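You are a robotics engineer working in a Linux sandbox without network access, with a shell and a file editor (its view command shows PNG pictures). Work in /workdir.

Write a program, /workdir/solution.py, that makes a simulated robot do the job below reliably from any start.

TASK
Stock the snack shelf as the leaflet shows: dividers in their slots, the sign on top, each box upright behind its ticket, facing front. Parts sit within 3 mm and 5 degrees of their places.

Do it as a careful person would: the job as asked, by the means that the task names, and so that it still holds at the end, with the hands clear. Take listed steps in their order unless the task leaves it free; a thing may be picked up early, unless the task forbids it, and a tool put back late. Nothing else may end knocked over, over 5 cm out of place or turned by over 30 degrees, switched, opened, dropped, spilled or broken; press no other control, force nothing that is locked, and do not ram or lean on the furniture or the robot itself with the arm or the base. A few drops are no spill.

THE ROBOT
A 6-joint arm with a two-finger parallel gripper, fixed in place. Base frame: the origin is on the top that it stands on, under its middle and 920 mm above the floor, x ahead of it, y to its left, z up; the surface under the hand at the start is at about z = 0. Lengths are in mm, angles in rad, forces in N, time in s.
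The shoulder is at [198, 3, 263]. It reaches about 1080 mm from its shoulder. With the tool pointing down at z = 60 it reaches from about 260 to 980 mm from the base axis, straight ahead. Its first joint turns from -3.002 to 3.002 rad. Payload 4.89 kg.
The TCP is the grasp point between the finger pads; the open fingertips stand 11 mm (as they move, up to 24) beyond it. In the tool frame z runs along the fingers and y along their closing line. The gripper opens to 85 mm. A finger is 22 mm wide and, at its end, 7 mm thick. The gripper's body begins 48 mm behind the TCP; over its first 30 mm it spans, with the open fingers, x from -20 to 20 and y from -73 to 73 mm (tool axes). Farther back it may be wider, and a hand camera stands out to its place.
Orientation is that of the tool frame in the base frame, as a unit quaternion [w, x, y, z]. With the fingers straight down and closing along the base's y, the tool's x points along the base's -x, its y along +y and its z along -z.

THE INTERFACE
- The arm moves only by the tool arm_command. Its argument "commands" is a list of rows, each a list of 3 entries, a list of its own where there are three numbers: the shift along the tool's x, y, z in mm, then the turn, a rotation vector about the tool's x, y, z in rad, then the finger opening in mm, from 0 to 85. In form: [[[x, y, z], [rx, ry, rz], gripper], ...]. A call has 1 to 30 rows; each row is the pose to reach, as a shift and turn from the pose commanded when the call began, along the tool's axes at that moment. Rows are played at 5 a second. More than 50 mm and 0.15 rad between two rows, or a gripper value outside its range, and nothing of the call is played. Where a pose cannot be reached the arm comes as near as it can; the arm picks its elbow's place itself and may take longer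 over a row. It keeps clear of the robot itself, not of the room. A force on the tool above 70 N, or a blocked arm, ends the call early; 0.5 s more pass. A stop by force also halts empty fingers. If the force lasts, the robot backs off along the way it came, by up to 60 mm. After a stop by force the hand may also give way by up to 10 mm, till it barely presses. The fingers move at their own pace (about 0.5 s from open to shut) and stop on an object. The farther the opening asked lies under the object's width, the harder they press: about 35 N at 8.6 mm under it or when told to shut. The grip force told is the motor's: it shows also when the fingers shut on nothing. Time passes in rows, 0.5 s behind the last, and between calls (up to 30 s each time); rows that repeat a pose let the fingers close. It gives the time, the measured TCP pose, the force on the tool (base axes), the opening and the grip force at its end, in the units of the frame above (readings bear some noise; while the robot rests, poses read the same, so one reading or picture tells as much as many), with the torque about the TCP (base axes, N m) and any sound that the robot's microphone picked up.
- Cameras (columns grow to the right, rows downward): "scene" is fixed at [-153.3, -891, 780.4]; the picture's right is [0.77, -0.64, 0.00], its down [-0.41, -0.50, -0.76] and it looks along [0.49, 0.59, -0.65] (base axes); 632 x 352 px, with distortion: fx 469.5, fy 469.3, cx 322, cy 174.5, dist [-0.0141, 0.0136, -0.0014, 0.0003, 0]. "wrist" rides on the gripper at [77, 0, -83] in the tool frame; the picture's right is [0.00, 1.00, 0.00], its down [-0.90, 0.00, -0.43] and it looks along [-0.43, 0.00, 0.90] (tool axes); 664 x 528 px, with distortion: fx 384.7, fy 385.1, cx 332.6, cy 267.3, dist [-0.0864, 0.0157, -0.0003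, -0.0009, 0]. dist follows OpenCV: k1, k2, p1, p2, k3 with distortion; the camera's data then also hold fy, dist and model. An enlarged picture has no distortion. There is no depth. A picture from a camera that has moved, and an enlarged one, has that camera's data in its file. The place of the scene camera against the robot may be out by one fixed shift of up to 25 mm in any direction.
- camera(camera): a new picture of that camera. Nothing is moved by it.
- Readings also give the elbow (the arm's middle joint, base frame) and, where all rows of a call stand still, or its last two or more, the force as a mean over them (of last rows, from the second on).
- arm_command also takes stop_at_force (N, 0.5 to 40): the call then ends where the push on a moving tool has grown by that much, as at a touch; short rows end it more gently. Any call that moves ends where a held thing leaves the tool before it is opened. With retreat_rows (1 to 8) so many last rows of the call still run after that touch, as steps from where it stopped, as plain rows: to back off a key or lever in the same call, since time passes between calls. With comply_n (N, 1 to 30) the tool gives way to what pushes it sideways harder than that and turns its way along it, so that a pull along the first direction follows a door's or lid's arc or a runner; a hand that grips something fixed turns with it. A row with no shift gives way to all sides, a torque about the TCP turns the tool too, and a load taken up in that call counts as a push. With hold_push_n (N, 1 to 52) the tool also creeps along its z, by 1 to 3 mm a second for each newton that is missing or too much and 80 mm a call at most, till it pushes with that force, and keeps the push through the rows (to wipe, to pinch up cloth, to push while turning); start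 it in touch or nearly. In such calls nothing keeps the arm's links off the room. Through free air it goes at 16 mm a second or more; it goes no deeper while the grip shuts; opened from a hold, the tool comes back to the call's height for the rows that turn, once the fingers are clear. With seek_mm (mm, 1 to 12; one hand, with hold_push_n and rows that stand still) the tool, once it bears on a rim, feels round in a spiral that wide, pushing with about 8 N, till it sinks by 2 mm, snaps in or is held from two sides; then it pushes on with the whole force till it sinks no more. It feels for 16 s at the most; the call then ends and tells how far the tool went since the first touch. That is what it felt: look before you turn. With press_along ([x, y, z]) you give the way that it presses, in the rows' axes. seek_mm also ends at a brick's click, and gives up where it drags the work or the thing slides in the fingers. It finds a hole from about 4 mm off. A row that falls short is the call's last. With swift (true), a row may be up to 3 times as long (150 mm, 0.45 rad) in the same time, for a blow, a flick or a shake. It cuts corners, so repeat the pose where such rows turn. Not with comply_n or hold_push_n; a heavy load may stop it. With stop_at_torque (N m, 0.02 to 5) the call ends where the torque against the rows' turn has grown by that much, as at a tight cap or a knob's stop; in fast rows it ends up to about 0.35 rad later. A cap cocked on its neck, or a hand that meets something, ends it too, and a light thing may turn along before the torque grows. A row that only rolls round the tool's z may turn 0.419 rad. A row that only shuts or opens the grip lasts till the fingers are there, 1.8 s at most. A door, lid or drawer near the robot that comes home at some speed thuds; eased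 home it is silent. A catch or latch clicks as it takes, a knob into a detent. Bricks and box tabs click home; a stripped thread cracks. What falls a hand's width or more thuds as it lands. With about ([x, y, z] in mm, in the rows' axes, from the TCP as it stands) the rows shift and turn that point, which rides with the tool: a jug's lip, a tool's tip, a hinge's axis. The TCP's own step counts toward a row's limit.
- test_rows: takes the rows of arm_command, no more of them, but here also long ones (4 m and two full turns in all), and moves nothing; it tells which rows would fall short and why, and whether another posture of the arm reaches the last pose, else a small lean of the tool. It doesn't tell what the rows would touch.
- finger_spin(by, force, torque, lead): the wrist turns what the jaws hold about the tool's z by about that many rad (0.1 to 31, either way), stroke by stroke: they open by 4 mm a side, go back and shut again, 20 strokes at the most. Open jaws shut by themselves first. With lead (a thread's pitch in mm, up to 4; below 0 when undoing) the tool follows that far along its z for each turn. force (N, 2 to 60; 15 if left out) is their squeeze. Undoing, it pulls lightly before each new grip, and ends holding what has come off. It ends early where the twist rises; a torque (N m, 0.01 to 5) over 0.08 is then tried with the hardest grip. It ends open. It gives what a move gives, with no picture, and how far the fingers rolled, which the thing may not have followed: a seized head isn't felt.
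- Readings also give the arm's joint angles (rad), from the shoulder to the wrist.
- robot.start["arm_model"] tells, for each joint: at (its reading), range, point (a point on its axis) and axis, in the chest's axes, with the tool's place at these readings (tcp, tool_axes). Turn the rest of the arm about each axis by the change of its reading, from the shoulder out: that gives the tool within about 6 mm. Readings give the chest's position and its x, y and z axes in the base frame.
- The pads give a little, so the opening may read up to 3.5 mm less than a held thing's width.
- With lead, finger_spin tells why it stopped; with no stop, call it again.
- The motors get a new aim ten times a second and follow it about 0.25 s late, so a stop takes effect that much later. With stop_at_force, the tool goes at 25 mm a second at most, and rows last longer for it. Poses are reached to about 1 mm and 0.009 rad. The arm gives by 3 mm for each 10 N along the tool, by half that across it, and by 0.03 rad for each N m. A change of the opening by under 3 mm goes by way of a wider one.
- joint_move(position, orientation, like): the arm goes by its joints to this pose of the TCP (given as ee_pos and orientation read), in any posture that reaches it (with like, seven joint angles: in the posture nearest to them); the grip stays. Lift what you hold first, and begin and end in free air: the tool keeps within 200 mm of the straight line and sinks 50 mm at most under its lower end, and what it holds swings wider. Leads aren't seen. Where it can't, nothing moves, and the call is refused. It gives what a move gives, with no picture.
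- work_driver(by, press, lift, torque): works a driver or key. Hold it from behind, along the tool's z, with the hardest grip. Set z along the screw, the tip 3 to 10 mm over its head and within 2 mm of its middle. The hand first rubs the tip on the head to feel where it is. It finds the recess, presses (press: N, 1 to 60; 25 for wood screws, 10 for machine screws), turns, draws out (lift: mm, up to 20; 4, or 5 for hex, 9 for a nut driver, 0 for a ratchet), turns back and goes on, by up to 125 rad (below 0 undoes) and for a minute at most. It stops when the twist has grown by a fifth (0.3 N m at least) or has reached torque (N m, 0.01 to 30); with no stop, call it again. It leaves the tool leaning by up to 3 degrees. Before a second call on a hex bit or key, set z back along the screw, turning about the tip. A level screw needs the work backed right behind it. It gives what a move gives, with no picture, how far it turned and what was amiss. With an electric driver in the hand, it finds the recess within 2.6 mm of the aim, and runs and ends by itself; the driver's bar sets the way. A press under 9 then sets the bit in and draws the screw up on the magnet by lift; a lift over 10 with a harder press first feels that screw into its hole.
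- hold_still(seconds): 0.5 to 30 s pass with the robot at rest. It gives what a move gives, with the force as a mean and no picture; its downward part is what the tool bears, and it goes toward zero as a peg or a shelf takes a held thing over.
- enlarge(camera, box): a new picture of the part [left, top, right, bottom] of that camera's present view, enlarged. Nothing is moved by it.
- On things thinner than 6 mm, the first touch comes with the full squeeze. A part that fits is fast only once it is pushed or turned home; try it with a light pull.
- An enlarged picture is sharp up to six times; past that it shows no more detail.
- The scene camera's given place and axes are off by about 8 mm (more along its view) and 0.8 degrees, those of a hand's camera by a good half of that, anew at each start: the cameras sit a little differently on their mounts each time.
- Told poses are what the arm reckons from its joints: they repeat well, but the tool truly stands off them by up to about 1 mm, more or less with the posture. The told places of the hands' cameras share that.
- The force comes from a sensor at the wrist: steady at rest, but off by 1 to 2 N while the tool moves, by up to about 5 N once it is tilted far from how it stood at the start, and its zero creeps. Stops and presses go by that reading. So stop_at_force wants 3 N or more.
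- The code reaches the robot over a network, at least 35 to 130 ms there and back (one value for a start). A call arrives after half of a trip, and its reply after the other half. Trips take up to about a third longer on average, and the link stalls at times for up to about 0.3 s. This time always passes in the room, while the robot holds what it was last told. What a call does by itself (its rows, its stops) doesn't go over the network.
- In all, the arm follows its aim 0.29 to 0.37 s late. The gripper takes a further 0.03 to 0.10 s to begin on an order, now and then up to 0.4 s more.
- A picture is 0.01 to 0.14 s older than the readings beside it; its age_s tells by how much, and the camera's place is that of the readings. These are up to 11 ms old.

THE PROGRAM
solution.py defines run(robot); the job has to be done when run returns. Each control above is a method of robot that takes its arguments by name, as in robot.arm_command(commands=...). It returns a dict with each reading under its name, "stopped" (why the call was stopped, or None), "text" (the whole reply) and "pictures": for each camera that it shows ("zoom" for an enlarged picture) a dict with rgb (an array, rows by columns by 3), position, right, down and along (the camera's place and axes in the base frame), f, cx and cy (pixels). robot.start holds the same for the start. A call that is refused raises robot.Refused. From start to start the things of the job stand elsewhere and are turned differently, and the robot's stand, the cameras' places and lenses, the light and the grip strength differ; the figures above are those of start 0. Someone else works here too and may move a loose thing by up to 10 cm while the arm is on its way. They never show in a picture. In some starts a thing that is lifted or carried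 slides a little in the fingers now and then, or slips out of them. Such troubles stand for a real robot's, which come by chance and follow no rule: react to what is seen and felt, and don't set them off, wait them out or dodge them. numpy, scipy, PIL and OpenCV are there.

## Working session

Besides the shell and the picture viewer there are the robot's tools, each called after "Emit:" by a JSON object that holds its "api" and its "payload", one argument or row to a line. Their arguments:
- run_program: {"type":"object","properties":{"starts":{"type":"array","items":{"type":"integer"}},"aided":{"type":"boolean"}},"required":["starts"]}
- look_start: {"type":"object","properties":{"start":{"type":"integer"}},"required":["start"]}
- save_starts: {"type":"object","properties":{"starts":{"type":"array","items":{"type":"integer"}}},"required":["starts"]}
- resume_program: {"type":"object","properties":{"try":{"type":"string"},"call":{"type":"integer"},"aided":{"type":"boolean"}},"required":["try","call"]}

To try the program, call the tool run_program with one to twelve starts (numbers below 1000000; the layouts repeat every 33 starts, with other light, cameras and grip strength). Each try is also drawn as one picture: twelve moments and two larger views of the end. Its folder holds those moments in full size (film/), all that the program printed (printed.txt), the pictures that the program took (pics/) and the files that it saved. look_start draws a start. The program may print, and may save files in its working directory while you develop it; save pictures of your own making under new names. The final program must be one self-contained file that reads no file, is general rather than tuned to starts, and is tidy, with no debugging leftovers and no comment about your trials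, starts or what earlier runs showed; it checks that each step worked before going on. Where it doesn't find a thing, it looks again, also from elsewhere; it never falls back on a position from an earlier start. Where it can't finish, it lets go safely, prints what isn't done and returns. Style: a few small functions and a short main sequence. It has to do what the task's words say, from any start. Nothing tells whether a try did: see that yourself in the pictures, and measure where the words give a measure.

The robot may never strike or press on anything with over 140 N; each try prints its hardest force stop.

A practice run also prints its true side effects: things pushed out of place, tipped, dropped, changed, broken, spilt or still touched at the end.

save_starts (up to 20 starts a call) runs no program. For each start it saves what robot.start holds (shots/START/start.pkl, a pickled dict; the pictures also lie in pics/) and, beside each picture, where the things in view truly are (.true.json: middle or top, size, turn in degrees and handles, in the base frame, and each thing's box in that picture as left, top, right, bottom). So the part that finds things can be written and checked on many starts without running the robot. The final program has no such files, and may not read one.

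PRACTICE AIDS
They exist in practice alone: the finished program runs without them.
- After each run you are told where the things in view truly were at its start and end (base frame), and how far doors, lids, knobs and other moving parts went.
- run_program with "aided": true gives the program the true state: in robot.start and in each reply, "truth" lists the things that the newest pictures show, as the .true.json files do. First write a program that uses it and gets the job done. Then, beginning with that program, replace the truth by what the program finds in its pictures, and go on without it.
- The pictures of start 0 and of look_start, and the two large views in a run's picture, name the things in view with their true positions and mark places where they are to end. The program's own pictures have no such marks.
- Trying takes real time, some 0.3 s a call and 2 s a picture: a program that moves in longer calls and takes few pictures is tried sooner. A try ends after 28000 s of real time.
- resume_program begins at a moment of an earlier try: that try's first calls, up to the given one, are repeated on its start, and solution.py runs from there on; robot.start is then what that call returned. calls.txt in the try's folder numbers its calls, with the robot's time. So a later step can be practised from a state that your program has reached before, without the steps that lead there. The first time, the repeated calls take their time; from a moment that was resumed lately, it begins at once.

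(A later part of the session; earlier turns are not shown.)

```bash
cd /workdir && cat src/a_geometry.py
```

```text
"""Stock the snack shelf as its leaflet shows: dividers, sign, back row, front row.

Things are found by fitting their edges to wrist-camera pictures. Poses are 4 x 4 matrices in
mm, angles are in degrees unless said otherwise. A part's own frame lies in the middle of its
top: x along its width, y to its back, z up. The shelf's lies in the middle of its underside.
"""
from dataclasses import dataclass, field
from functools import cached_property, lru_cache
from itertools import groupby, islice, product

import cv2
import numpy as np
from numpy.linalg import inv, norm
from scipy.optimize import least_squares
from scipy.spatial.transform import Rotation


# ---------------------------------------------------------------- geometry

def frame(rotation, position):
    result = np.eye(4)
    result[:3, :3], result[:3, 3] = rotation.as_matrix(), position
    return result


def pose(x=0, y=0, z=0, yaw=0, pitch=0, roll=0):
    return frame(Rotation.from_euler("ZYX", [yaw, pitch, roll], degrees=True), (x, y, z))


def twist(six):
    """The pose for a shift and a rotation vector."""
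    return frame(Rotation.from_rotvec(six[3:], degrees=True), six[:3])


def offset(a, b):
    """Shift and rotation vector from pose a to pose b, in a's axes."""
    step = inv(a) @ b
    return np.r_[step[:3, 3], Rotation.from_matrix(step[:3, :3]).as_rotvec(degrees=True)]


def apply(transform, points):
    return points @ transform[:3, :3].T + transform[:3, 3]


def heading(transform):
    """How far a pose is turned about the vertical, judged by its y axis."""
    return np.degrees(np.arctan2(-transform[0, 1], transform[1, 1]))


def block(x0, x1, y0, y1, z0, z1):
    return x0, x1, [(y0, z0), (y1, z0), (y1, z1), (y0, z1)]


def patch(x0, x1, y0, y1, z0=0, z1=0):
    """Points spread over a rectangle."""
    axes = [np.linspace(a, b, 1 + int(abs(b - a) / 2)) for a, b in ((x0, x1), (y0, y1), (z0, z1))]
    return np.array(list(product(*axes)))


class Shape:
    """Convex prisms along x, each (x0, x1, counter-clockwise outline in y and z)."""

    def __init__(self, prisms, spacing=3.0):
        points, ways, planes, corners = [], [], [], []
        for x0, x1, outline in prisms:
            ends = [np.array([(x, y, z) for y, z in outline], float) for x in (x0, x1)]
            edges = {(*a, *b) for a, b in zip(*ends)}
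            edges |= {(*end[i - 1], *end[i]) for end in ends for i in range(len(end))}
            for a, b in (np.reshape(edge, (2, 3)) for edge in sorted(edges)):
                if norm(b - a) > 1:
                    count = int(np.ceil(norm(b - a) / spacing))
                    points += list(a + np.outer((np.arange(count) + 0.5) / count, b - a))
                    ways += [(b - a) / norm(b - a)] * count
            faces = [(-1, 0, 0, x0), (1, 0, 0, -x1)]
            for a, b in zip(np.roll(ends[0], 1, 0), ends[0]):
                out = np.cross(b - a, (1, 0, 0)) / norm(b - a)
                faces.append((*out, -out @ a))
            planes.append((faces + faces)[:7])
            corners.append(np.vstack(ends))
        self.points, self.ways = np.array(points), np.array(ways)
        self.planes, self.corners = np.array(planes), corners

    def faces(self, where):
        return self.planes @ inv(where)


def distance(points, faces):
    """A lower bound of each point's distance from the solids; below zero inside them."""
    return (faces[..., :3] @ points.T + faces[..., 3:]).max(1).min(0)


def hidden(points, eye, faces):
    """Which points a solid hides from the eye."""
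    a = faces[..., :3] @ points.T + faces[..., 3:] + 0.15
    b = faces[..., :3] @ eye[:, None] + faces[..., 3:] + 0.15
    cut = a / (a - b + 1e-12)
    enters = np.where((a > 0) & (b < 0), cut, 0).max(1)
    leaves = np.where((a < 0) & (b > 0), cut, 1).min(1)
    return ((enters < leaves) & ~((a > 0) & (b > 0)).any(1)).any(0)


# ---------------------------------------------------------------- the things

TRAY_FLOOR = 4
WHITE = None
HALF_TURN = pose(yaw=180)
# Each step of the shelf: the middle of its lane, its floor, its slots, and its boxes from left
# to right as (name, width, height, hue, saturation, side of the lid that bears the date label).
STEPS = [
    (20.3, 78, (-103.9, -29.3, 51.3, 113.9),
     [("pretzels", 88, 100, 217, 0.56, 1), ("wafers", 66, 96, 50, 0.69, 1),
      ("cocoa", 72, 104, 22, 0.46, 1), ("oats", 54, 92, 182, 0.49, 1),
      ("cheese bites", 78, 100, 3, 0.6, -1)]),
    (-54.8, 22, (-137.9, -51.3, 23.3, 119.9),
     [("gummies", 54, 60, 343, 0.33, -1), ("mints", 78, 70, 120, 0.39, -1),
      ("toffee", 66, 66, 30, 0.7, -1), ("fig rolls", 88, 74, 275, 0.41, -1),
      ("almonds", 72, 68, 0, 0, 1)]),
]
INNER_END, SLOT_DEPTH, SOCKET_Y, SOCKET_TOP, SOCKET_DEPTH = 198.2, 14, 69.4, 112, 30


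@dataclass(eq=False)
class Thing:
    name: str
    shape: Shape
    size: tuple                                   # width, thickness, height
    paint: list = field(default_factory=list)     # (colour, weight, points)
    lettering: np.ndarray = None                  # points in print that a half turn would miss
    place: np.ndarray = None                      # where it belongs, in the shelf's frame
    socket: float = 0                             # how deep it plugs in there
    at: np.ndarray = None                         # where it was last seen
    done: bool = False


def make_shelf():
    end, wall = INNER_END, [(-76.3, 0), (76.3, 0), (76.3, 112), (-1.4, 112), (-76.3, 50)]
    prisms = [(-end - 5, -end, wall), (end, end + 5, wall)]
    for y, floor, slots, _ in STEPS:
        prisms += [block(-end, end, y - 21.8, y - 18, 0, floor + 12),
                   block(-end, end, y + 18, y + 21.8, 0, floor + 12),
                   block(-end, end, y - 18, y + 18, 0, floor)]
        prisms += [block(x - 2.3, x + 2.3, y - 18, y + 18, floor - 0.5, floor) for x in slots]
    for x in (-70, 70):
        prisms += [block(x - a, x + a, SOCKET_Y - b, SOCKET_Y + b, low, SOCKET_TOP)
                   for a, b, low in ((9.8, 5.2, 0), (6.8, 2.3, SOCKET_TOP - 0.5))]
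    return Thing("shelf", Shape(prisms, spacing=5), (406, 153, 0))


def make_divider(name, x, y, floor):
    around = [patch(-15, 15, 6, 8), patch(-15, 15, -8, -6),
              patch(20, 28, -2, 2), patch(-28, -20, -2, 2)]
    paint = [(WHITE, 1, patch(-15, 15, -1, 1)), (WHITE, -1, np.vstack(around))]
    return Thing(name, Shape([block(-17, 17, -2, 2, -52, 0)], spacing=1.4), (34, 4, 52), paint,
                 place=pose(x, y, floor - SLOT_DEPTH + 52, yaw=90), socket=SLOT_DEPTH)


def make_sign():
    prisms = [block(-100, 100, -2, 2, -50, 0)]
    prisms += [block(x - 6, x + 6, -2, 2, -145, -50) for x in (-70, 70)]
    paint = [(WHITE, 1, patch(-98, 98, -1, 1)),
             (WHITE, -0.7, np.vstack([patch(-98, 98, 5, 7), patch(-98, 98, -7, -5)]))]
    return Thing("sign", Shape(prisms, spacing=2), (200, 4, 145), paint,
                 lettering=patch(-60, 60, -2, -2, -34, -14),
                 place=pose(0, SOCKET_Y, SOCKET_TOP - SOCKET_DEPTH + 145), socket=SOCKET_DEPTH)


def make_box(name, width, height, hue, saturation, side, x, y, floor):
    half, colour = width / 2, (hue, saturation) if saturation else WHITE
    prisms = [block(-half, half, -15, 15, -height, 0)]
    paint = [(colour, 1, patch(2 - half, half - 2, -13, -6))]
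    if saturation:
        label = sorted((0.07 * width * side, 0.45 * width * side))
        prisms.append(block(*label, -3.7, 10.3, -0.5, 0))
        paint = [(colour, 0.7, paint[0][2]), (WHITE, 0.3, patch(label[0] + 1, label[1] - 1, -2, 9))]
    return Thing(name, Shape(prisms), (width, 30, height), paint,
                 lettering=patch(6 - half, half - 6, 2.2, 4.4), place=pose(x, y, floor + height))


def make_parts():
    """All parts, in the order of the leaflet's steps."""
    dividers, boxes = [], []
    for row, (y, floor, slots, snacks) in zip(("back", "front"), STEPS):
        dividers += [make_divider(f"{row} divider {i + 1}", x, y, floor)
                     for i, x in enumerate(slots)]
        sides = np.array([-INNER_END - 2, *slots, INNER_END + 2])
        boxes += [make_box(*snack, x, y, floor)
                  for snack, x in zip(snacks, (sides[:-1] + sides[1:]) / 2)]
    return dividers + [make_sign()] + boxes


def fingertip(opening):
    """How far the fingertips stand beyond the TCP."""
    return 24.4 - 13.4 * ((opening - 8) / 77) ** 2


@lru_cache
def hand_shape(opening):
    """Fingers, links and body, then the wrist and the camera, in the tool frame."""
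    y, tip, knuckle = opening / 2, fingertip(opening), 62 + 0.13 * opening
    right = [(11, [(y, tip - 38), (y + 7.5, tip - 38), (y + 7.5, tip), (y, tip)]),
             (14, [(y, tip - 56), (y + 31, tip - 51), (y + 7.5, tip - 33), (y, tip - 33)]),
             (20, [(8, -90), (knuckle, -90), (knuckle, -64), (y + 31, tip - 51), (y, tip - 51)])]
    prisms = [(-x, x, side) for x, outline in right
              for side in (outline, [(-a, b) for a, b in outline[::-1]])]
    prisms += [block(-20, 20, -38, 38, -78, -48), block(-40, 40, -40, 40, -200, -78),
               block(40, 100, -45, 45, -115, -75)]
    return Shape(prisms, spacing=6)
```

```bash
cd /workdir && cat src/b_vision.py
```

```text
# ---------------------------------------------------------------- seeing

def sample(image, pixels):
    """Values of an image at pixels given as an array of rows by columns by 2."""
    return cv2.remap(image, pixels.astype(np.float32), None, cv2.INTER_LINEAR,
                     borderMode=cv2.BORDER_REPLICATE)


def likeness(rgb, colour):
    """From 0 to 1: how well pixels match a hue and saturation, or white, in any light."""
    hue, saturation, value = cv2.split(cv2.cvtColor(rgb / 255, cv2.COLOR_RGB2HSV))
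    if colour is WHITE:
        return np.clip(1.6 * value - 0.5, 0, 1) * np.clip(1.6 - 4 * saturation, 0, 1)
    off_hue = ((hue - colour[0] + 180) % 360 - 180) / (4 + 3 / colour[1])
    off_saturation = np.log((saturation + 0.02) / colour[1]) / 0.4
    return np.exp(-0.5 * (off_hue ** 2 + off_saturation ** 2)) * np.clip(value / 0.15 - 1, 0, 1)


class View:
    """A wrist picture without distortion. `mount` is the camera's error, shared by all views."""

    def __init__(self, picture, tool, opening, mount):
        axes = np.array([picture["right"], picture["down"], picture["along"]]).T
        self.told, self.mount = frame(Rotation.from_matrix(axes), picture["position"]), mount
        lens = np.array([[picture["f"], 0, picture["cx"]],
                         [0, picture.get("fy", picture["f"]), picture["cy"]], [0, 0, 1]])
        rows, columns = picture["rgb"].shape[:2]
        self.lens = lens + [[0, 0, 24], [0, 0, 16], [0, 0, 0]]
        x, y = cv2.initUndistortRectifyMap(lens, np.array(picture.get("dist", np.zeros(5))), None,
                                           self.lens, (columns + 48, rows + 32), cv2.CV_32FC1)
        rgb = cv2.remap(picture["rgb"], x, y, cv2.INTER_CUBIC, borderMode=cv2.BORDER_REPLICATE)
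        self.rgb = cv2.GaussianBlur(rgb.astype(np.float32), (0, 0), 0.7)
        self.slopes = [cv2.Sobel(self.rgb, -1, dx, 1 - dx) / 8 for dx in (1, 0)]
        self.level = cv2.blur(self.rgb.mean(2), (7, 7)) + 25
        free = ((x > 2) & (y > 2) & (x < columns - 3) & (y < rows - 3)).astype(np.uint8)
        for corners in hand_shape(round(opening)).corners[:7]:
            outline = cv2.convexHull(self.project(apply(tool, corners)).astype(np.int32))
            cv2.fillConvexPoly(free, outline, 0)
        self.free = cv2.erode(free, np.ones((9, 9)), borderValue=0).astype(np.float32)

    @property
    def camera(self):
        return self.told @ self.mount

    def project(self, points):
        rays = apply(inv(self.camera), points) @ self.lens.T
        return rays[:, :2] / np.maximum(rays[:, 2:], 1)

    def shows(self, points, faces):
        seen = sample(self.free, self.project(points)[None])[0] > 0.5
        seen[seen] = ~hidden(points[seen], self.camera[:3, 3], faces)
        return seen

    @cached_property
    def level_edges(self):
        """Edge strength times cos and sin of twice the heading that a level edge would have."""
        dx, dy = self.slopes
        twice = ((dx + 1j * dy) ** 2).sum(2)
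        slope = np.sqrt(twice)
        v, u = np.indices(slope.shape)
        line = np.dstack([slope.real, slope.imag, -slope.real * u - slope.imag * v])
        normal = line @ (self.lens @ self.camera[:3, :3].T)
        angle = 2 * np.arctan2(normal[..., 1], normal[..., 0])
        strength = abs(slope) / (abs(slope) + 0.08 * self.level)
        return np.dstack([-strength * np.cos(angle), -strength * np.sin(angle)]).astype(np.float32)


def from_above(views, images, corner, cells, cell, z):
    """The mean of the views' images on a level grid of square cells at height z."""
    total, count = 0, 0.2
    grid = np.array([[cell, 0, corner[0]], [0, cell, corner[1]], [0, 0, z], [0, 0, 1]])
    for view, image in zip(views, images):
        warp = view.lens @ inv(view.camera)[:3] @ grid
        blur = 0.5 * cell * view.lens[0, 0] / max(view.camera[2, 3] - z, 50)
        seen, values = (cv2.warpPerspective(layer, warp, (cells, cells), flags=cv2.WARP_INVERSE_MAP
                                            | cv2.INTER_LINEAR).reshape(cells, cells, -1)
                        for layer in (view.free, cv2.GaussianBlur(image, (0, 0), blur)))
        total, count = total + seen * values, count + seen
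    return total / count


def search(thing, views, guess, radius, cell, turn=180, keep=4):
    """The likeliest poses within a radius and a turn about the vertical from the guess."""
    tilt = pose(z=guess[2, 3], yaw=-heading(guess)) @ pose(*-guess[:3, 3]) @ guess
    points, ways = apply(tilt, thing.shape.points), thing.shape.ways @ tilt[:3, :3].T
    top = (abs(ways[:, 2]) < 0.1) & (distance(points + (0, 0, 1), thing.shape.faces(tilt)) > 0.5)
    points, ways = points[top], np.exp(2j * np.arctan2(ways[top, 1], ways[top, 0]))
    rim = int((norm(points[:, :2], axis=1).max() + 15) / cell)
    inner = int(radius / cell)
    grid = guess[:2, 3] - (inner + rim) * cell, 2 * (inner + rim) + 1, cell
    edges, layers = [view.level_edges for view in views], []
    for z in np.unique(points[:, 2].round()):
        level = points[:, 2].round() == z
        layers.append((from_above(views, edges, *grid, z), points[level], ways[level] / len(ways)))
    for colour, weight, spots in thing.paint:
        spots, images = apply(tilt, spots), [likeness(view.rgb, colour) for view in views]
        layers.append((from_above(views, images, *grid, spots[:, 2].max()), spots,
                       np.full(len(spots), 0.6 * weight / len(spots))))
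    yaws = heading(guess) + np.linspace(-turn, turn, 2 + int(turn * rim / 50))
    best, best_yaw = np.full((2, 2 * inner + 1, 2 * inner + 1), -1, np.float32)
    for yaw in yaws:
        score = 0
        for image, spots, weights in layers:
            if np.iscomplexobj(weights):
                weights = (weights * np.exp(2j * np.radians(yaw))).view(float)
            kernel = np.zeros((2 * rim + 1, 2 * rim + 1, image.shape[2]), np.float32)
            u, v = (apply(pose(yaw=yaw), spots)[:, :2] / cell + rim).round().astype(int).T
            np.add.at(kernel, (v, u), weights.reshape(len(spots), -1))
            score = score + cv2.matchTemplate(image, kernel, cv2.TM_CCORR)
        best_yaw[score > best], best = yaw, np.maximum(score, best)
    v, u = np.nonzero(best == cv2.dilate(best, np.ones((9, 9))))
    return [pose(*guess[:2, 3] + (np.array([u[i], v[i]]) - inner) * cell, 0, best_yaw[v[i], u[i]])
            @ tilt for i in np.argsort(-best[v, u])[:keep]]


def edge_profiles(shape, where, view, others, steps):
    """For each visible edge point: the picture's edges at those steps (mm) across it, and how
    far the point moves across for each of the six ways to move the shape."""
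    points = apply(where, shape.points)
    seen = view.shows(points, np.vstack([shape.faces(where), *others]))
    if not seen.any():
        return np.zeros((0, len(steps))), np.zeros((0, 6))
    points, pixels = points[seen], view.project(points[seen])
    along = view.project(points + shape.ways[seen] @ where[:3, :3].T) - pixels
    along /= norm(along, axis=1, keepdims=True) + 1e-9
    across = along[:, ::-1] * (1, -1)
    scale = np.maximum(view.lens[0, 0] / apply(inv(view.camera), points)[:, 2:], 1.6)
    moves = [((view.project(apply(where @ twist(0.1 * way), shape.points[seen])) - pixels)
              * across).sum(1) for way in np.eye(6)]
    probes = pixels[:, None] + (scale * steps)[..., None] * across[:, None]
    dx, dy = (sample(slope, probes) for slope in view.slopes)
    crossing, running = (norm(dx * way[:, None, :1] + dy * way[:, None, 1:], axis=2)
                         for way in (across, along))
    peaks = (crossing >= np.roll(crossing, 1, 1)) & (crossing > np.roll(crossing, -1, 1))
    peaks[:, [0, -1]] = False
    slope = (np.maximum(crossing - running, 0) / sample(view.level, probes)) ** 2
    return peaks * slope / (slope + 0.04 ** 2), np.array(moves).T / (0.1 * scale)


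def fit(shape, start, views, slack, reaches=(5, 2.5, 1.5), others=()):
    """Move a shape onto the pictures' edges. `slack` is the doubt about the start pose in its
    six ways. Gives the pose and the share of its visible edges that the pictures bear out."""
    shift, stiffness = np.zeros(6), np.diag(1 / np.maximum(slack, 1e-3) ** 2)
    for reach in reaches:
        steps = np.linspace(-reach, reach, 41)
        peaks, moves = map(np.vstack, zip(*(
            edge_profiles(shape, start @ twist(shift), view, others, steps) for view in views)))
        change = np.zeros(6)
        for spread in np.geomspace(reach / 2, reach / 5, 10):
            pull = peaks * np.exp(-0.5 * ((steps - (moves @ change)[:, None]) / spread) ** 2)
            trust = pull.sum(1) / (pull.sum(1) + 0.4)
            aims = pull @ steps / (pull.sum(1) + 1e-9)
            change = np.linalg.solve(moves.T * trust @ moves + stiffness,
                                     moves.T @ (trust * aims) - stiffness @ shift)
        shift += change
    near = abs(steps - (moves @ change)[:, None]) < 0.8
    return start @ twist(shift), (peaks * near).max(1).sum() / (len(peaks) + 8)


def mean_over(points, faces, views, measure, unseen):
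    """The mean of measure(view, pixels) over a patch; views count by how large they show it."""
    total, weight = 20 * unseen, 20
    for view in views:
        pixels = view.project(points[view.shows(points, faces)]).astype(np.float32)
        if len(pixels) > 2:
            area = cv2.contourArea(cv2.convexHull(pixels))
            total, weight = total + area * measure(view, pixels[None]).mean(), weight + area
    return total / weight


def looks_right(thing, where, views, others):
    """How well a thing's colours and its lettering show, were it at that pose."""
    def colour_match(colour):
        return lambda view, pixels: likeness(sample(view.rgb, pixels), colour)

    def print_contrast(view, pixels):
        slope = norm(np.dstack([sample(slope, pixels) for slope in view.slopes]), axis=2)
        return slope / (slope + 0.1 * sample(view.level, pixels))

    faces = np.vstack([thing.shape.faces(where), *others])
    colours = sum(weight * mean_over(apply(where, spots), faces, views, colour_match(colour), 0)
                  for colour, weight, spots in thing.paint)
    if thing.lettering is None:
        return colours, 0
    return colours, mean_over(apply(where, thing.lettering), faces, views, print_contrast, 0.25)


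def sightings(part, views, guess, radius, others, keep=4):
    """Convincing poses of a part near a guess, the best first."""
    found = []
    for start in search(part, views, guess, radius, 1.5 if radius < 200 else 2.5, keep=keep):
        for turned in [start] if part.lettering is None else [start, start @ HALF_TURN]:
            where, support = fit(part.shape, turned, views, (3, 3, 0.3, 0, 0, 4), others=others)
            colours, lettering = looks_right(part, where, views, others)
            rating = support * np.sqrt(max(colours, 0))
            if rating > 0.25:
                found.append((rating + lettering / 5, where))
    return [where for _, where in sorted(found, key=lambda one: -one[0])]


def calibrate(shelf, views):
    """Find the camera's mount error and the shelf's pose from views of the shelf."""
    def misses(values):
        views[0].mount[:] = twist(values[:6])
        where = shelf.at @ pose(*values[6:])
        return np.concatenate([(view.project(apply(where, points)) - pixels).ravel() / 10
                               for view, points, pixels in matches] + [values[8:9]])

    for slack in (3, 1):
        matches = []
        for view in views:
            guess = search(shelf, [view], shelf.at, 24, 2, turn=4)[0] if slack > 1 else shelf.at
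            where = fit(shelf.shape, guess, [view], slack * np.array([1, 1, 1, 0.2, 0.2, 0.3]),
                        (4, 3, 2, 1.5))[0]
            seen = view.shows(apply(where, shelf.shape.points), shelf.shape.faces(where))
            points = shelf.shape.points[seen]
            matches.append((view, points, view.project(apply(where, points))))
        values = least_squares(misses, np.r_[offset(np.eye(4), views[0].mount), np.zeros(4)]).x
        misses(values)
        shelf.at = shelf.at @ pose(*values[6:])
```

```bash
cd /workdir && cat src/c_arm.py
```

```text
# ---------------------------------------------------------------- the arm

DOWN = pose(pitch=180)      # fingers straight down, the camera toward -x
CRUISE = 118                # whatever crosses the table stays above this height
CEILING = 372               # the TCP stays below this one


class Trouble(Exception):
    """A step did not work."""


def joints(tool, flipped):
    """The six joint angles (rad) for a tool pose, elbow up, with the wrist flipped or not."""
    wrist = tool[:3, 3] - 242.1 * tool[:3, 2] - (60, 0, 263)
    pan = np.arctan2(wrist[1], wrist[0]) - np.arcsin(134 / max(norm(wrist[:2]), 134))
    ahead, side = np.array([[np.cos(pan), np.sin(pan), 0], [-np.sin(pan), np.cos(pan), 0]])
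    sign = -1 if flipped else 1
    link = sign * np.cross(tool[:3, 2], side)
    link /= norm(link)
    out, up = (wrist - 100 * link) @ ahead, wrist[2] - 100 * link[2]
    elbow = np.arccos(np.clip((out ** 2 + up ** 2 - 425 ** 2 - 392 ** 2) / (2 * 425 * 392), -1, 1))
    lift = np.arctan2(out, up) - np.arctan2(392 * np.sin(elbow), 425 + 392 * np.cos(elbow))
    bend = lift + elbow + np.arctan2(sign * link[2], sign * link @ ahead) - np.pi * flipped
    return np.array([pan, lift, elbow, bend, sign * np.arccos(tool[:3, 2] @ side),
                     np.arctan2(link @ tool[:3, 1], -link @ tool[:3, 0])])


def reachable(tool, flipped, spare=0.0):
    """Whether the joints allow a pose, with so many rad to spare."""
    _, _, elbow, bend, _, roll = joints(tool, flipped)
    off_axis = norm(tool[:2, 3] - 242.1 * tool[:2, 2] - (60, 0))
    return (0.2 < elbow < 2.79 - spare and bend > spare - 1.14 and abs(roll) < 3.03 - 3 * spare
            and off_axis > 145)


def raised(tool, by=0, to=-np.inf):
    return pose(z=max(by, to - tool[2, 3])) @ tool


def line(a, b, flipped, step=42):
    """Poses on the straight way from a to b, turning the way round that the wrist allows."""
    change = np.degrees(joints(b, flipped) - joints(a, flipped))
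    turn = heading(b) - heading(a)
    turn += 360 * round((change[0] - change[5] - turn) / 360)
    tilt, shift = offset(a, pose(yaw=-turn) @ b)[3:], b[:3, 3] - a[:3, 3]
    count = 1 + int(max(norm(shift), 6 * (abs(turn) + norm(tilt))) / step)
    return [frame(Rotation.from_matrix((pose(yaw=t * turn) @ a @ twist([0, 0, 0, *t * tilt]))[:3, :3]),
                  a[:3, 3] + t * shift) for t in np.arange(1, count + 1) / count]


def through(stations, flipped, step=42):
    return [tool for a, b in zip(stations, stations[1:]) if not np.allclose(a, b)
            for tool in line(a, b, flipped, step)]


def gap(shape, where, things):
    """How near a shape at that pose comes to the things."""
    points, faces, least = apply(where, shape.points), shape.faces(where), 99
    for thing in things:
        if norm(thing.at[:2, 3] - where[:2, 3]) < thing.size[0] / 2 + 150:
            least = min(least, distance(points, thing.shape.faces(thing.at)).min(),
                        distance(apply(thing.at, thing.shape.points), faces).min())
    return least


class Arm:
    def __init__(self, robot):
        self.robot, self.mount, self.opening = robot, np.eye(4), 85
        self.read(robot.start)

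    def read(self, reply):
        self.tool = frame(Rotation.from_quat(np.roll(reply["orientation"], -1)), reply["ee_pos"])
        self.width, self.flipped = reply["width"], reply["joint angles"][5] < 0
        return reply.get("stopped")

    def rows(self, path):
        steps = [offset(self.tool, tool) for tool in path]
        return [[step[:3].tolist(), np.radians(step[3:]).tolist(), self.opening] for step in steps]

    def allows(self, path):
        """Ask the robot whether it can follow a path without meeting itself."""
        sparse = path[::-1][::1 + len(path) // 30][::-1]
        return "every row" in self.robot.test_rows(commands=self.rows(sparse))["text"]

    def follow(self, path, **stops):
        """Play a path; gives the reason if it was stopped."""
        path = path + path[-1:]
        for first in range(0, len(path), 24):
            rows = self.rows(path[first:first + 24])
            stopped = self.read(self.robot.arm_command(commands=rows, **stops))
            if stopped:
                return stopped
        return None

    def move(self, goal, step=42, **stops):
        stopped = self.follow(line(self.tool, goal, self.flipped, step), **stops)
        if stopped:
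            raise Trouble(stopped)

    def grip(self, opening):
        self.opening = float(opening)
        self.follow([self.tool] * 2)

    def flip_wrist(self):
        angles = np.insert(joints(self.tool, not self.flipped), 2, 0)
        quaternion = np.roll(Rotation.from_matrix(self.tool[:3, :3]).as_quat(), 1)
        self.read(self.robot.joint_move(position=self.tool[:3, 3].tolist(),
                                        orientation=quaternion.tolist(), like=angles.tolist()))

    def look(self):
        picture = self.robot.camera(camera="wrist")["pictures"]["wrist"]
        return View(picture, self.tool, self.width, self.mount)
```

```bash
cd /workdir && cat src/d_job.py; cat src/z_debug.py; cat runs/010_start4/log.txt | tail -40
```

```text
# ---------------------------------------------------------------- the job

@dataclass
class Plan:
    flipped: bool
    pick: np.ndarray        # the tool's pose for the grasp, in the part's frame
    held: np.ndarray        # the part's pose in the tool frame, once gripped
    lean: float             # how far the part leans to the front as it is set down


def overhead(x, y, z=340):
    """The tool pose with the camera looking straight down, the fingers leading to the left."""
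    return pose(x, y, z, yaw=np.degrees(np.arctan2(y, x)) + 90, pitch=25) @ DOWN


def grasps(part):
    """Ways to hold a part from above as (cost, tool pose in the part's frame)."""
    width, thickness, _ = part.size
    wide = width > 150      # held off centre, so that the camera sees its end and a leg
    shifts, best_tilt = ((-30,), -20) if wide else ((0,), 0) if part.socket else ((0, -12, 12), 0)
    depths = (22,) if wide else (17,) if part.socket else (22, 16)
    for side, shift, tilt, depth in product((0, 180), shifts, range(-30, 31, 10), depths):
        yield (abs(tilt - best_tilt) / 10 + abs(shift - shifts[0]) / 6 + (depths[0] - depth) / 3,
               pose(yaw=side) @ pose(shift, 0, -depth, pitch=tilt) @ DOWN
               @ pose(z=-fingertip(thickness)))


def leaning(part, lean):
    """A part tipped to its front about its foot."""
    height = part.size[2]
    rise = part.size[1] / 2 * np.sin(np.radians(abs(lean)))
    return pose(z=rise - height, roll=lean) @ pose(z=height)


class Job:
    def __init__(self, robot):
        self.arm, self.shelf, self.parts = Arm(robot), make_shelf(), make_parts()
        self.load, self.held = None, None

    def things(self, *without):
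        """What is known to stand on the table."""
        return [thing for thing in [self.shelf] + self.parts
                if thing.at is not None and thing is not self.load and thing not in without]

    def screens(self, *without):
        """The solids that may hide something from the camera."""
        faces = [thing.shape.faces(thing.at) for thing in self.things(*without)]
        if self.load and self.load not in without:
            faces.append(self.load.shape.faces(self.arm.tool @ self.held))
        return faces

    # ------------------------------------------------------------ getting about

    def route(self, start, goal, flipped, opening, load=None, held=None):
        """The lowest clear way from start to goal: up, across and down. None if there is none."""
        moving = [(hand_shape(opening), np.eye(4))] + ([(load.shape, held)] if load else [])
        hang = max(tool[2, 3] - apply(tool @ on, shape.points)[:, 2].min()
                   for tool in (start, goal) for shape, on in moving)
        bearing = np.mean([np.arctan2(tool[1, 3], tool[0, 3]) for tool in (start, goal)])
        detours = [None, 480 * np.array([np.cos(bearing), np.sin(bearing)])]
        if self.shelf.at is not None:
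            detours += list(apply(self.shelf.at, np.array([(-270, -65, 0), (270, -65, 0)]))[:, :2])
        things = self.things(load)
        for z, detour in product(np.arange(CRUISE + hang, CEILING, 20), detours):
            across = [raised(start, to=z), raised(goal, to=z)]
            if detour is not None:
                across.insert(1, pose(*detour - goal[:2, 3]) @ across[1])
            path = through([start, *across, goal], flipped) or [goal]
            if all(reachable(tool, flipped) for tool in path) and all(
                    gap(shape, tool @ on, things) > 10
                    for tool in through(across, flipped, 15) for shape, on in moving):
                yield path

    def travel(self, goal):
        arm = self.arm
        for path in islice(self.route(arm.tool, goal, arm.flipped, round(max(arm.width, arm.opening)),
                                      self.load, self.held), 8):
            if arm.allows(path):
                stopped = arm.follow(path)
                if stopped:
                    raise Trouble(stopped)
                return
        raise Trouble("no way there")

    def set_wrist(self, flipped):
        """Flip the wrist high above the table, where both postures reach."""
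        if flipped != self.arm.flipped:
            bearing = np.degrees(np.arctan2(self.shelf.at[1, 3], self.shelf.at[0, 3])) + 35
            self.travel(pose(yaw=bearing) @ pose(450, 0, 340, pitch=-20) @ pose(yaw=-90) @ DOWN)
            self.arm.flip_wrist()

    # ------------------------------------------------------------ finding things

    def look_from(self, tools):
        self.set_wrist(False)
        self.arm.opening, views = 85, []
        for tool in tools:
            self.travel(tool)
            views.append(self.arm.look())
        return views

    def look_round(self, radius=470):
        bearings = np.radians(np.linspace(-70, 90, 9))
        return self.look_from([overhead(radius * np.cos(b), radius * np.sin(b)) for b in bearings])

    def find_shelf(self, views):
        """Find the shelf, then settle its pose and the camera's from four closer views."""
        shelf = self.shelf
        shelf.at = search(shelf, views, pose(350), 500, 5)[0]
        facing = shelf.at @ pose(yaw=90 if shelf.at[:2, 1] @ shelf.at[:2, 3] > 0 else -90)
        close = self.look_from([facing @ pose(x, y, z, yaw, pitch) @ DOWN for x, y, z, yaw, pitch in
                                [(30, 40, 250, -90, 0), (70, 100, 250, 0, 20),
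                                 (70, -100, 250, 0, 20), (30, -40, 250, 90, 0)]])
        calibrate(shelf, close)
        if fit(shelf.shape, shelf.at, close, np.zeros(6), [1.5], self.screens(shelf))[1] < 0.5:
            shelf.at = None
            raise Trouble("the shelf was not found")

    def spot(self, parts, views, centre, radius):
        """Look for standing parts in the views. The small ones, which hide least, come last."""
        for part in parts:
            part.at = None
        for size, alike in groupby(sorted(parts, key=lambda p: p.size[::-1], reverse=True),
                                   key=lambda p: p.size):
            alike = list(alike)
            guess = pose(*centre, TRAY_FLOOR + size[2])
            for where in sightings(alike[0], views, guess, radius, self.screens(), 4 * len(alike)):
                if alike and gap(alike[0].shape, where, self.things()) > -1:
                    alike.pop(0).at = where

    def seek(self, part, near):
        """Find a part again: round where it was, then on the whole table."""
        if near is not None:
            x, y = near[:2, 3]
            views = self.look_from([overhead(x, y) @ pose(-shift) for shift in (-40, 40)])
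            self.spot([part], views, (x, y), 180)
        for radius in (470, 560):
            if part.at is None:
                self.spot([part], self.look_round(radius), (300, 0), 750)
        if part.at is None:
            raise Trouble("not found")

    def track_shelf(self, view):
        shelf = self.shelf
        where, support = fit(shelf.shape, shelf.at, [view], (1, 1, 0.3, 0, 0, 0.2), (3, 1.5),
                             self.screens(shelf))
        if support < 0.4:
            raise Trouble("the shelf has moved")
        return where

    # ------------------------------------------------------------ planning

    def seat(self, part, lean, shelf=None):
        return (self.shelf.at if shelf is None else shelf) @ part.place @ leaning(part, lean)

    def hover(self, part, lean, held):
        """The lowest tool pose above the part's place that keeps the part clear of all."""
        seat = self.seat(part, lean)
        lift = next(lift for lift in range(20, 200, 5)
                    if gap(part.shape, raised(seat, lift), self.things(part)) > 12)
        return raised(seat, lift) @ inv(held)

    def above(self, part, tool):
        """The pose straight above a grasp from which the part is in view."""
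        return raised(tool, 70, to=CRUISE + 28)

    def plans(self, part):
        """Ways to pick and place a part that the joints allow, the best first."""
        thickness, things, ranked = part.size[1], self.things(part), []
        twins = [np.eye(4)] + [HALF_TURN] * (part.lettering is None)
        leans = (0,) if part.socket else (0, 3, 5, 7, 9)
        room = lru_cache(lambda opening, tool: gap(
            hand_shape(opening), np.frombuffer(tool).reshape(4, 4), things))
        for (cost, grasp), twin, lean, flipped in product(grasps(part), twins, leans, (False, True)):
            pick, put = part.at @ twin @ grasp, self.seat(part, lean) @ grasp
            if all(reachable(tool, flipped, 0.03) for tool in (pick, self.above(part, pick), put)):
                cost += lean / 3 + 3 * (flipped != self.arm.flipped)
                ranked.append((cost, pick, put, Plan(flipped, twin @ grasp, inv(grasp), lean)))
        found = []
        for cost, pick, put, plan in sorted(ranked, key=lambda one: one[0]):
            if len(found) > 5 and cost > sorted(one[0] for one in found)[5]:
                break
            gaps = room(thickness + 14, pick.tobytes()), room(thickness + 10, put.tobytes())
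            if min(gaps) > 1.5:
                found.append((cost + sum(max(0, 7 - one) for one in gaps), plan))
        return [plan for _, plan in sorted(found, key=lambda one: one[0])]

    def plan(self, part):
        for plan in self.plans(part):
            way = self.route(part.at @ plan.pick, self.hover(part, plan.lean, plan.held),
                             plan.flipped, part.size[1], part, plan.held)
            if next(way, None):
                return plan
        raise Trouble("no way to take it")

    # ------------------------------------------------------------ handling

    def approach(self, part):
        """Go above the part, and look until it is where the plan has it."""
        for _ in range(4):
            if part.at is None:
                self.seek(part, None)
            plan, expected = self.plan(part), part.at
            self.set_wrist(plan.flipped)
            self.arm.opening = 60
            self.travel(self.above(part, expected @ plan.pick))
            seen = sightings(part, [self.arm.look()], expected, 12, self.screens(part), 2)
            if not seen:
                part.at = None
                self.seek(part, expected)
                continue
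            twins = [seen[0]] + [seen[0] @ HALF_TURN] * (part.lettering is None)
            part.at = min(twins, key=lambda where: abs(offset(expected, where)[5]))
            if norm(offset(expected, part.at)) < 6:
                return plan
        raise Trouble("it does not stay put")

    def pick(self, part):
        arm, thickness = self.arm, part.size[1]
        plan = self.approach(part)
        grasp = part.at @ plan.pick
        arm.opening = thickness + 14
        arm.move(raised(grasp, 40), 20)
        arm.move(grasp, 5, stop_at_force=6)
        arm.grip(0 if part.socket else thickness - 9)
        if not max(thickness - 7, 2) < arm.width < thickness + 3:
            raise Trouble("the grasp missed")
        self.load, self.held = part, plan.held
        arm.move(raised(arm.tool, 30), 8)
        return plan

    def check_hold(self, view):
        """Measure how the part sits in the fingers; it may have slid."""
        part, tool = self.load, self.arm.tool
        where, support = fit(part.shape, tool @ self.held, [view], (2, 0.5, 4, 0.1, 2, 0.1),
                             (6, 3, 1.5), self.screens(part))
        self.held = inv(tool) @ where
        return support

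    def put(self, part, plan):
        arm = self.arm
        for _ in range(4):
            self.travel(self.hover(part, plan.lean, self.held))
            view = arm.look()
            self.check_hold(view)
            goal = self.seat(part, plan.lean, self.track_shelf(view)) @ inv(self.held)
            arm.move(raised(goal, to=arm.tool[2, 3]), 10)
            path = through([arm.tool, raised(goal, part.socket + 8)], arm.flipped, 5)
            path += line(path[-1], raised(goal, -8), arm.flipped, 2)
            arm.follow(path, stop_at_force=8 if part.socket else 4)
            if arm.tool[2, 3] - goal[2, 3] < 7:
                return self.release()
        raise Trouble("it does not go in")

    def release(self):
        arm, part = self.arm, self.load
        part.at, self.load = arm.tool @ self.held, None
        arm.grip(part.size[1] + 10)
        arm.move(raised(arm.tool, 30), 10)
        arm.move(raised(arm.tool, 40))
        arm.grip(60)

    def verify(self, part, views):
        """Whether the part stands in its place."""
        place = self.seat(part, 0)
        where, support = fit(part.shape, place, views, (2, 2, 2, 2, 2, 2),
                             others=self.screens(part))
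        miss = offset(place, where) 
        part.done = support > 0.35 and norm(miss[:3]) < 4 and norm(miss[3:]) < 4
        part.at = place if part.done else where
        return part.done

    def stock(self, part):
        self.put(part, self.pick(part))
        if not self.verify(part, [self.arm.look()]):
            raise Trouble("it is not in its place")

    def survey(self):
        views = self.look_round()
        self.find_shelf(views)
        self.spot(self.parts, views, (300, 0), 750)


def run(robot):
    job = Job(robot)
    job.survey()
    for part in job.parts:
        try:
            job.stock(part)
        except Trouble as trouble:
            print(f"{part.name}: {trouble}")
            if job.load or not part.done and "place" not in str(trouble):
                break
    print("Not done:", [part.name for part in job.parts if not part.done])


# ---- practice-only logging
import pickle as _pk, time as _time, traceback as _tb
np.set_printoptions(precision=1, suppress=True, linewidth=200)
_S = dict(n=0, job=None, truth=[], t0=_time.time())
_log = open("log.txt", "w")
def _say(*a):
    print(*a, file=_log, flush=True)
def _p(T):
    return "None" if T is None else "(%.1f %.1f %.1f | %.1f)" % (*T[:3, 3], heading(T))
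class _Robot:
    def __init__(s, r):
        s.r, s.start, s.calls, s.last = r, r.start, 0, r.start
        s.Refused = r.Refused
    def __getattr__(s, name):
        def call(**kw):
            o = getattr(s.r, name)(**kw); s.calls += 1
            job = _S["job"]
            if name == "camera" or name == "enlarge":
                _S["n"] += 1
                pic = list(o["pictures"].values())[0]
                st = dict(shelf=job.shelf.at, parts=[p.at for p in job.parts], mount=job.arm.mount.copy(), held=job.held, load=job.load and job.load.name, done=[p.done for p in job.parts])
                q = {k: v for k, v in pic.items() if k != "rgb"}
                q["png"] = cv2.imencode(".png", pic["rgb"])[1]
                _pk.dump(dict(pic=q, state={k: v for k, v in s.last.items() if k not in ("pictures", "truth")}, truth=o.get("truth"), job=st), open("v%03d.pkl" % _S["n"], "wb"))
                _say("   #%d view %d" % (s.calls, _S["n"]))
                _S["truth"] = o.get("truth") or []
                for t in _S["truth"]:
                    if "yaw" in t and "divider" not in t["name"]:
                        old = _S.get(t["name"]); _S[t["name"]] = t
                        if old and norm(np.subtract(old["centre"], t["centre"])) > 2.5:
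                            _say("      TRUTH", t["name"], old["centre"], old["yaw"], "->", t["centre"], t["yaw"], t.get("tilt"))
            elif name == "test_rows":
                if "every row" not in o["text"]: _say("   #%d test:" % s.calls, o["text"][:260])
            else:
                s.last = o
                _say("   #%d %s n=%d t=%.0f" % (s.calls, name[:5], len(kw.get("commands", [])), o["clock"]), o["ee_pos"], "F", o["contact_force"], "w", o["width"], o["grasp_force"], o["stopped"] or "", o.get("sound") or "", *[l for l in o["text"].split("\n") if "sound" in l or "heard" in l])
            return o
        return call
def _wrap(cls, name, show):
    f = getattr(cls, name)
    def g(self, *a, **k):
        r = f(self, *a, **k)
        try: show(self, r, *a)
        except Exception as e: _say("logfail", name, e)
        return r
    setattr(cls, name, g)
_init = Job.__init__
def _i(self, robot):
    _init(self, robot); _S["job"] = self
Job.__init__ = _i
_stock = Job.stock
def _st(self, part):
    _say("==", part.name, _p(part.at), "real %.0f cpu %.0f" % (_time.time() - _S["t0"], _time.process_time()))
    try: _stock(self, part)
    except Trouble as e:
        _say("!! TROUBLE", part.name, e); raise
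Job.stock = _st
_wrap(Job, "plan", lambda s, r, p, *a: _say("  plan flip", r.flipped, "lean", r.lean, "pick", offset(DOWN, r.pick), "at", _p(p.at)))
_wrap(Job, "spot", lambda s, r, ps, *a: _say("  spot", *[p.name + _p(p.at) for p in ps]))
_wrap(Job, "find_shelf", lambda s, r, *a: _say("  shelf", _p(s.shelf.at), "mount", offset(np.eye(4), s.arm.mount)))
_fit = fit
def fit(shape, start, views, slack, reaches=(5, 2.5, 1.5), others=()):
    r = _fit(shape, start, views, slack, reaches, others)
    import sys
    who = sys._getframe(1).f_code.co_name
    if who not in ("calibrate", "sightings") or (who == "sightings" and len(views) == 1):
        _say("     fit", who, offset(start, r[0]), "support %.2f" % r[1], _p(r[0]))
    return r
_run = run
def run(robot):
    try: _run(_Robot(robot))
    except Exception:
        _say(_tb.format_exc()); print(_tb.format_exc()[-700:])
    _say("END real %.0f cpu %.0f" % (_time.time() - _S["t0"], _time.process_time()))
   #17 arm_c n=5 t=13 [406.9, 235.0, 339.7] F [1.5, -1.5, 0.7] w 85.2 0.0  
   #18 view 6
   #20 arm_c n=5 t=15 [301.7, 359.5, 339.5] F [1.0, -0.5, 0.7] w 85.2 0.0  
   #21 view 7
   #23 arm_c n=5 t=17 [161.1, 441.5, 340.0] F [1.1, -0.4, 0.6] w 85.2 0.0  
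   #24 view 8
   #26 arm_c n=5 t=19 [-0.2, 470.7, 339.9] F [0.3, -1.2, 0.1] w 85.2 0.1  
   #27 view 9
   #28 test: would fall short: row 10, 11, 12, 13, 14, 15, 16, 17, 18, 19, 20, 21, 22 (row 10: the arm would meet the robot's body; short by 16.0 mm and 0.14 rad; another posture of the arm reaches the last pose)
   #29 test: would fall short: row 15, 16, 17, 18, 19, 20, 21, 22, 23, 24, 25, 26 (row 15: joint 6 at its end (1 is at the shoulder); short by 8.0 mm and 2.182 rad; another posture of the arm reaches the last pose)
   #30 test: would fall short: row 15, 16, 17, 18, 19, 20, 21, 22, 23, 24, 25 (row 15: the arm would meet the robot's body; short by 7.0 mm and 2.775 rad; another posture of the arm reaches the last pose)
   #31 test: would fall short: row 6, 7, 8, 9, 10, 11, 12, 13, 14, 15, 16, 17, 18, 19, 20, 21, 22, 23, 24, 25, 26 (row 6: the arm would meet the robot's body; short by 12.0 mm and 0.07 rad; another posture of the arm reaches the last pose)
   #32 test: would fall short: row 10, 11, 12, 13, 14, 15, 16, 17, 18, 19, 20, 21, 22 (row 10: the arm would meet the robot's body; short by 16.0 mm and 0.14 rad; another posture of the arm reaches the last pose)
   #33 test: would fall short: row 15, 16, 17, 18, 19, 20, 21, 22, 23, 24, 25, 26 (row 15: joint 6 at its end (1 is at the shoulder); short by 8.0 mm and 2.182 rad; another posture of the arm reaches the last pose)
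   #34 test: would fall short: row 15, 16, 17, 18, 19, 20, 21, 22, 23, 24, 25 (row 15: the arm would meet the robot's body; short by 7.0 mm and 2.775 rad; another posture of the arm reaches the last pose)
   #35 test: would fall short: row 6, 7, 8, 9, 10, 11, 12, 13, 14, 15, 16, 17, 18, 19, 20, 21, 22, 23, 24, 25, 26 (row 6: the arm would meet the robot's body; short by 12.0 mm and 0.07 rad; another posture of the arm reaches the last pose)
Traceback (most recent call last):
  File "solution.py", line 912, in run
    try: _run(_Robot(robot))
         ~~~~^^^^^^^^^^^^^^^
  File "solution.py", line 831, in run
    job.survey()
    ~~~~~~~~~~^^
  File "solution.py", line 825, in survey
    self.find_shelf(views)
    ~~~~~~~~~~~~~~~^^^^^^^
  File "solution.py", line 883, in g
    r = f(self, *a, **k)
  File "solution.py", line 656, in find_shelf
    close = self.look_from([facing @ pose(x, y, z, yaw, pitch) @ DOWN for x, y, z, yaw, pitch in
  File "solution.py", line 643, in look_from
    self.travel(tool)
    ~~~~~~~~~~~^^^^^^
  File "solution.py", line 628, in travel
    raise Trouble("no way there")
<run_path>.Trouble: no way there

END real 69 cpu 6
```

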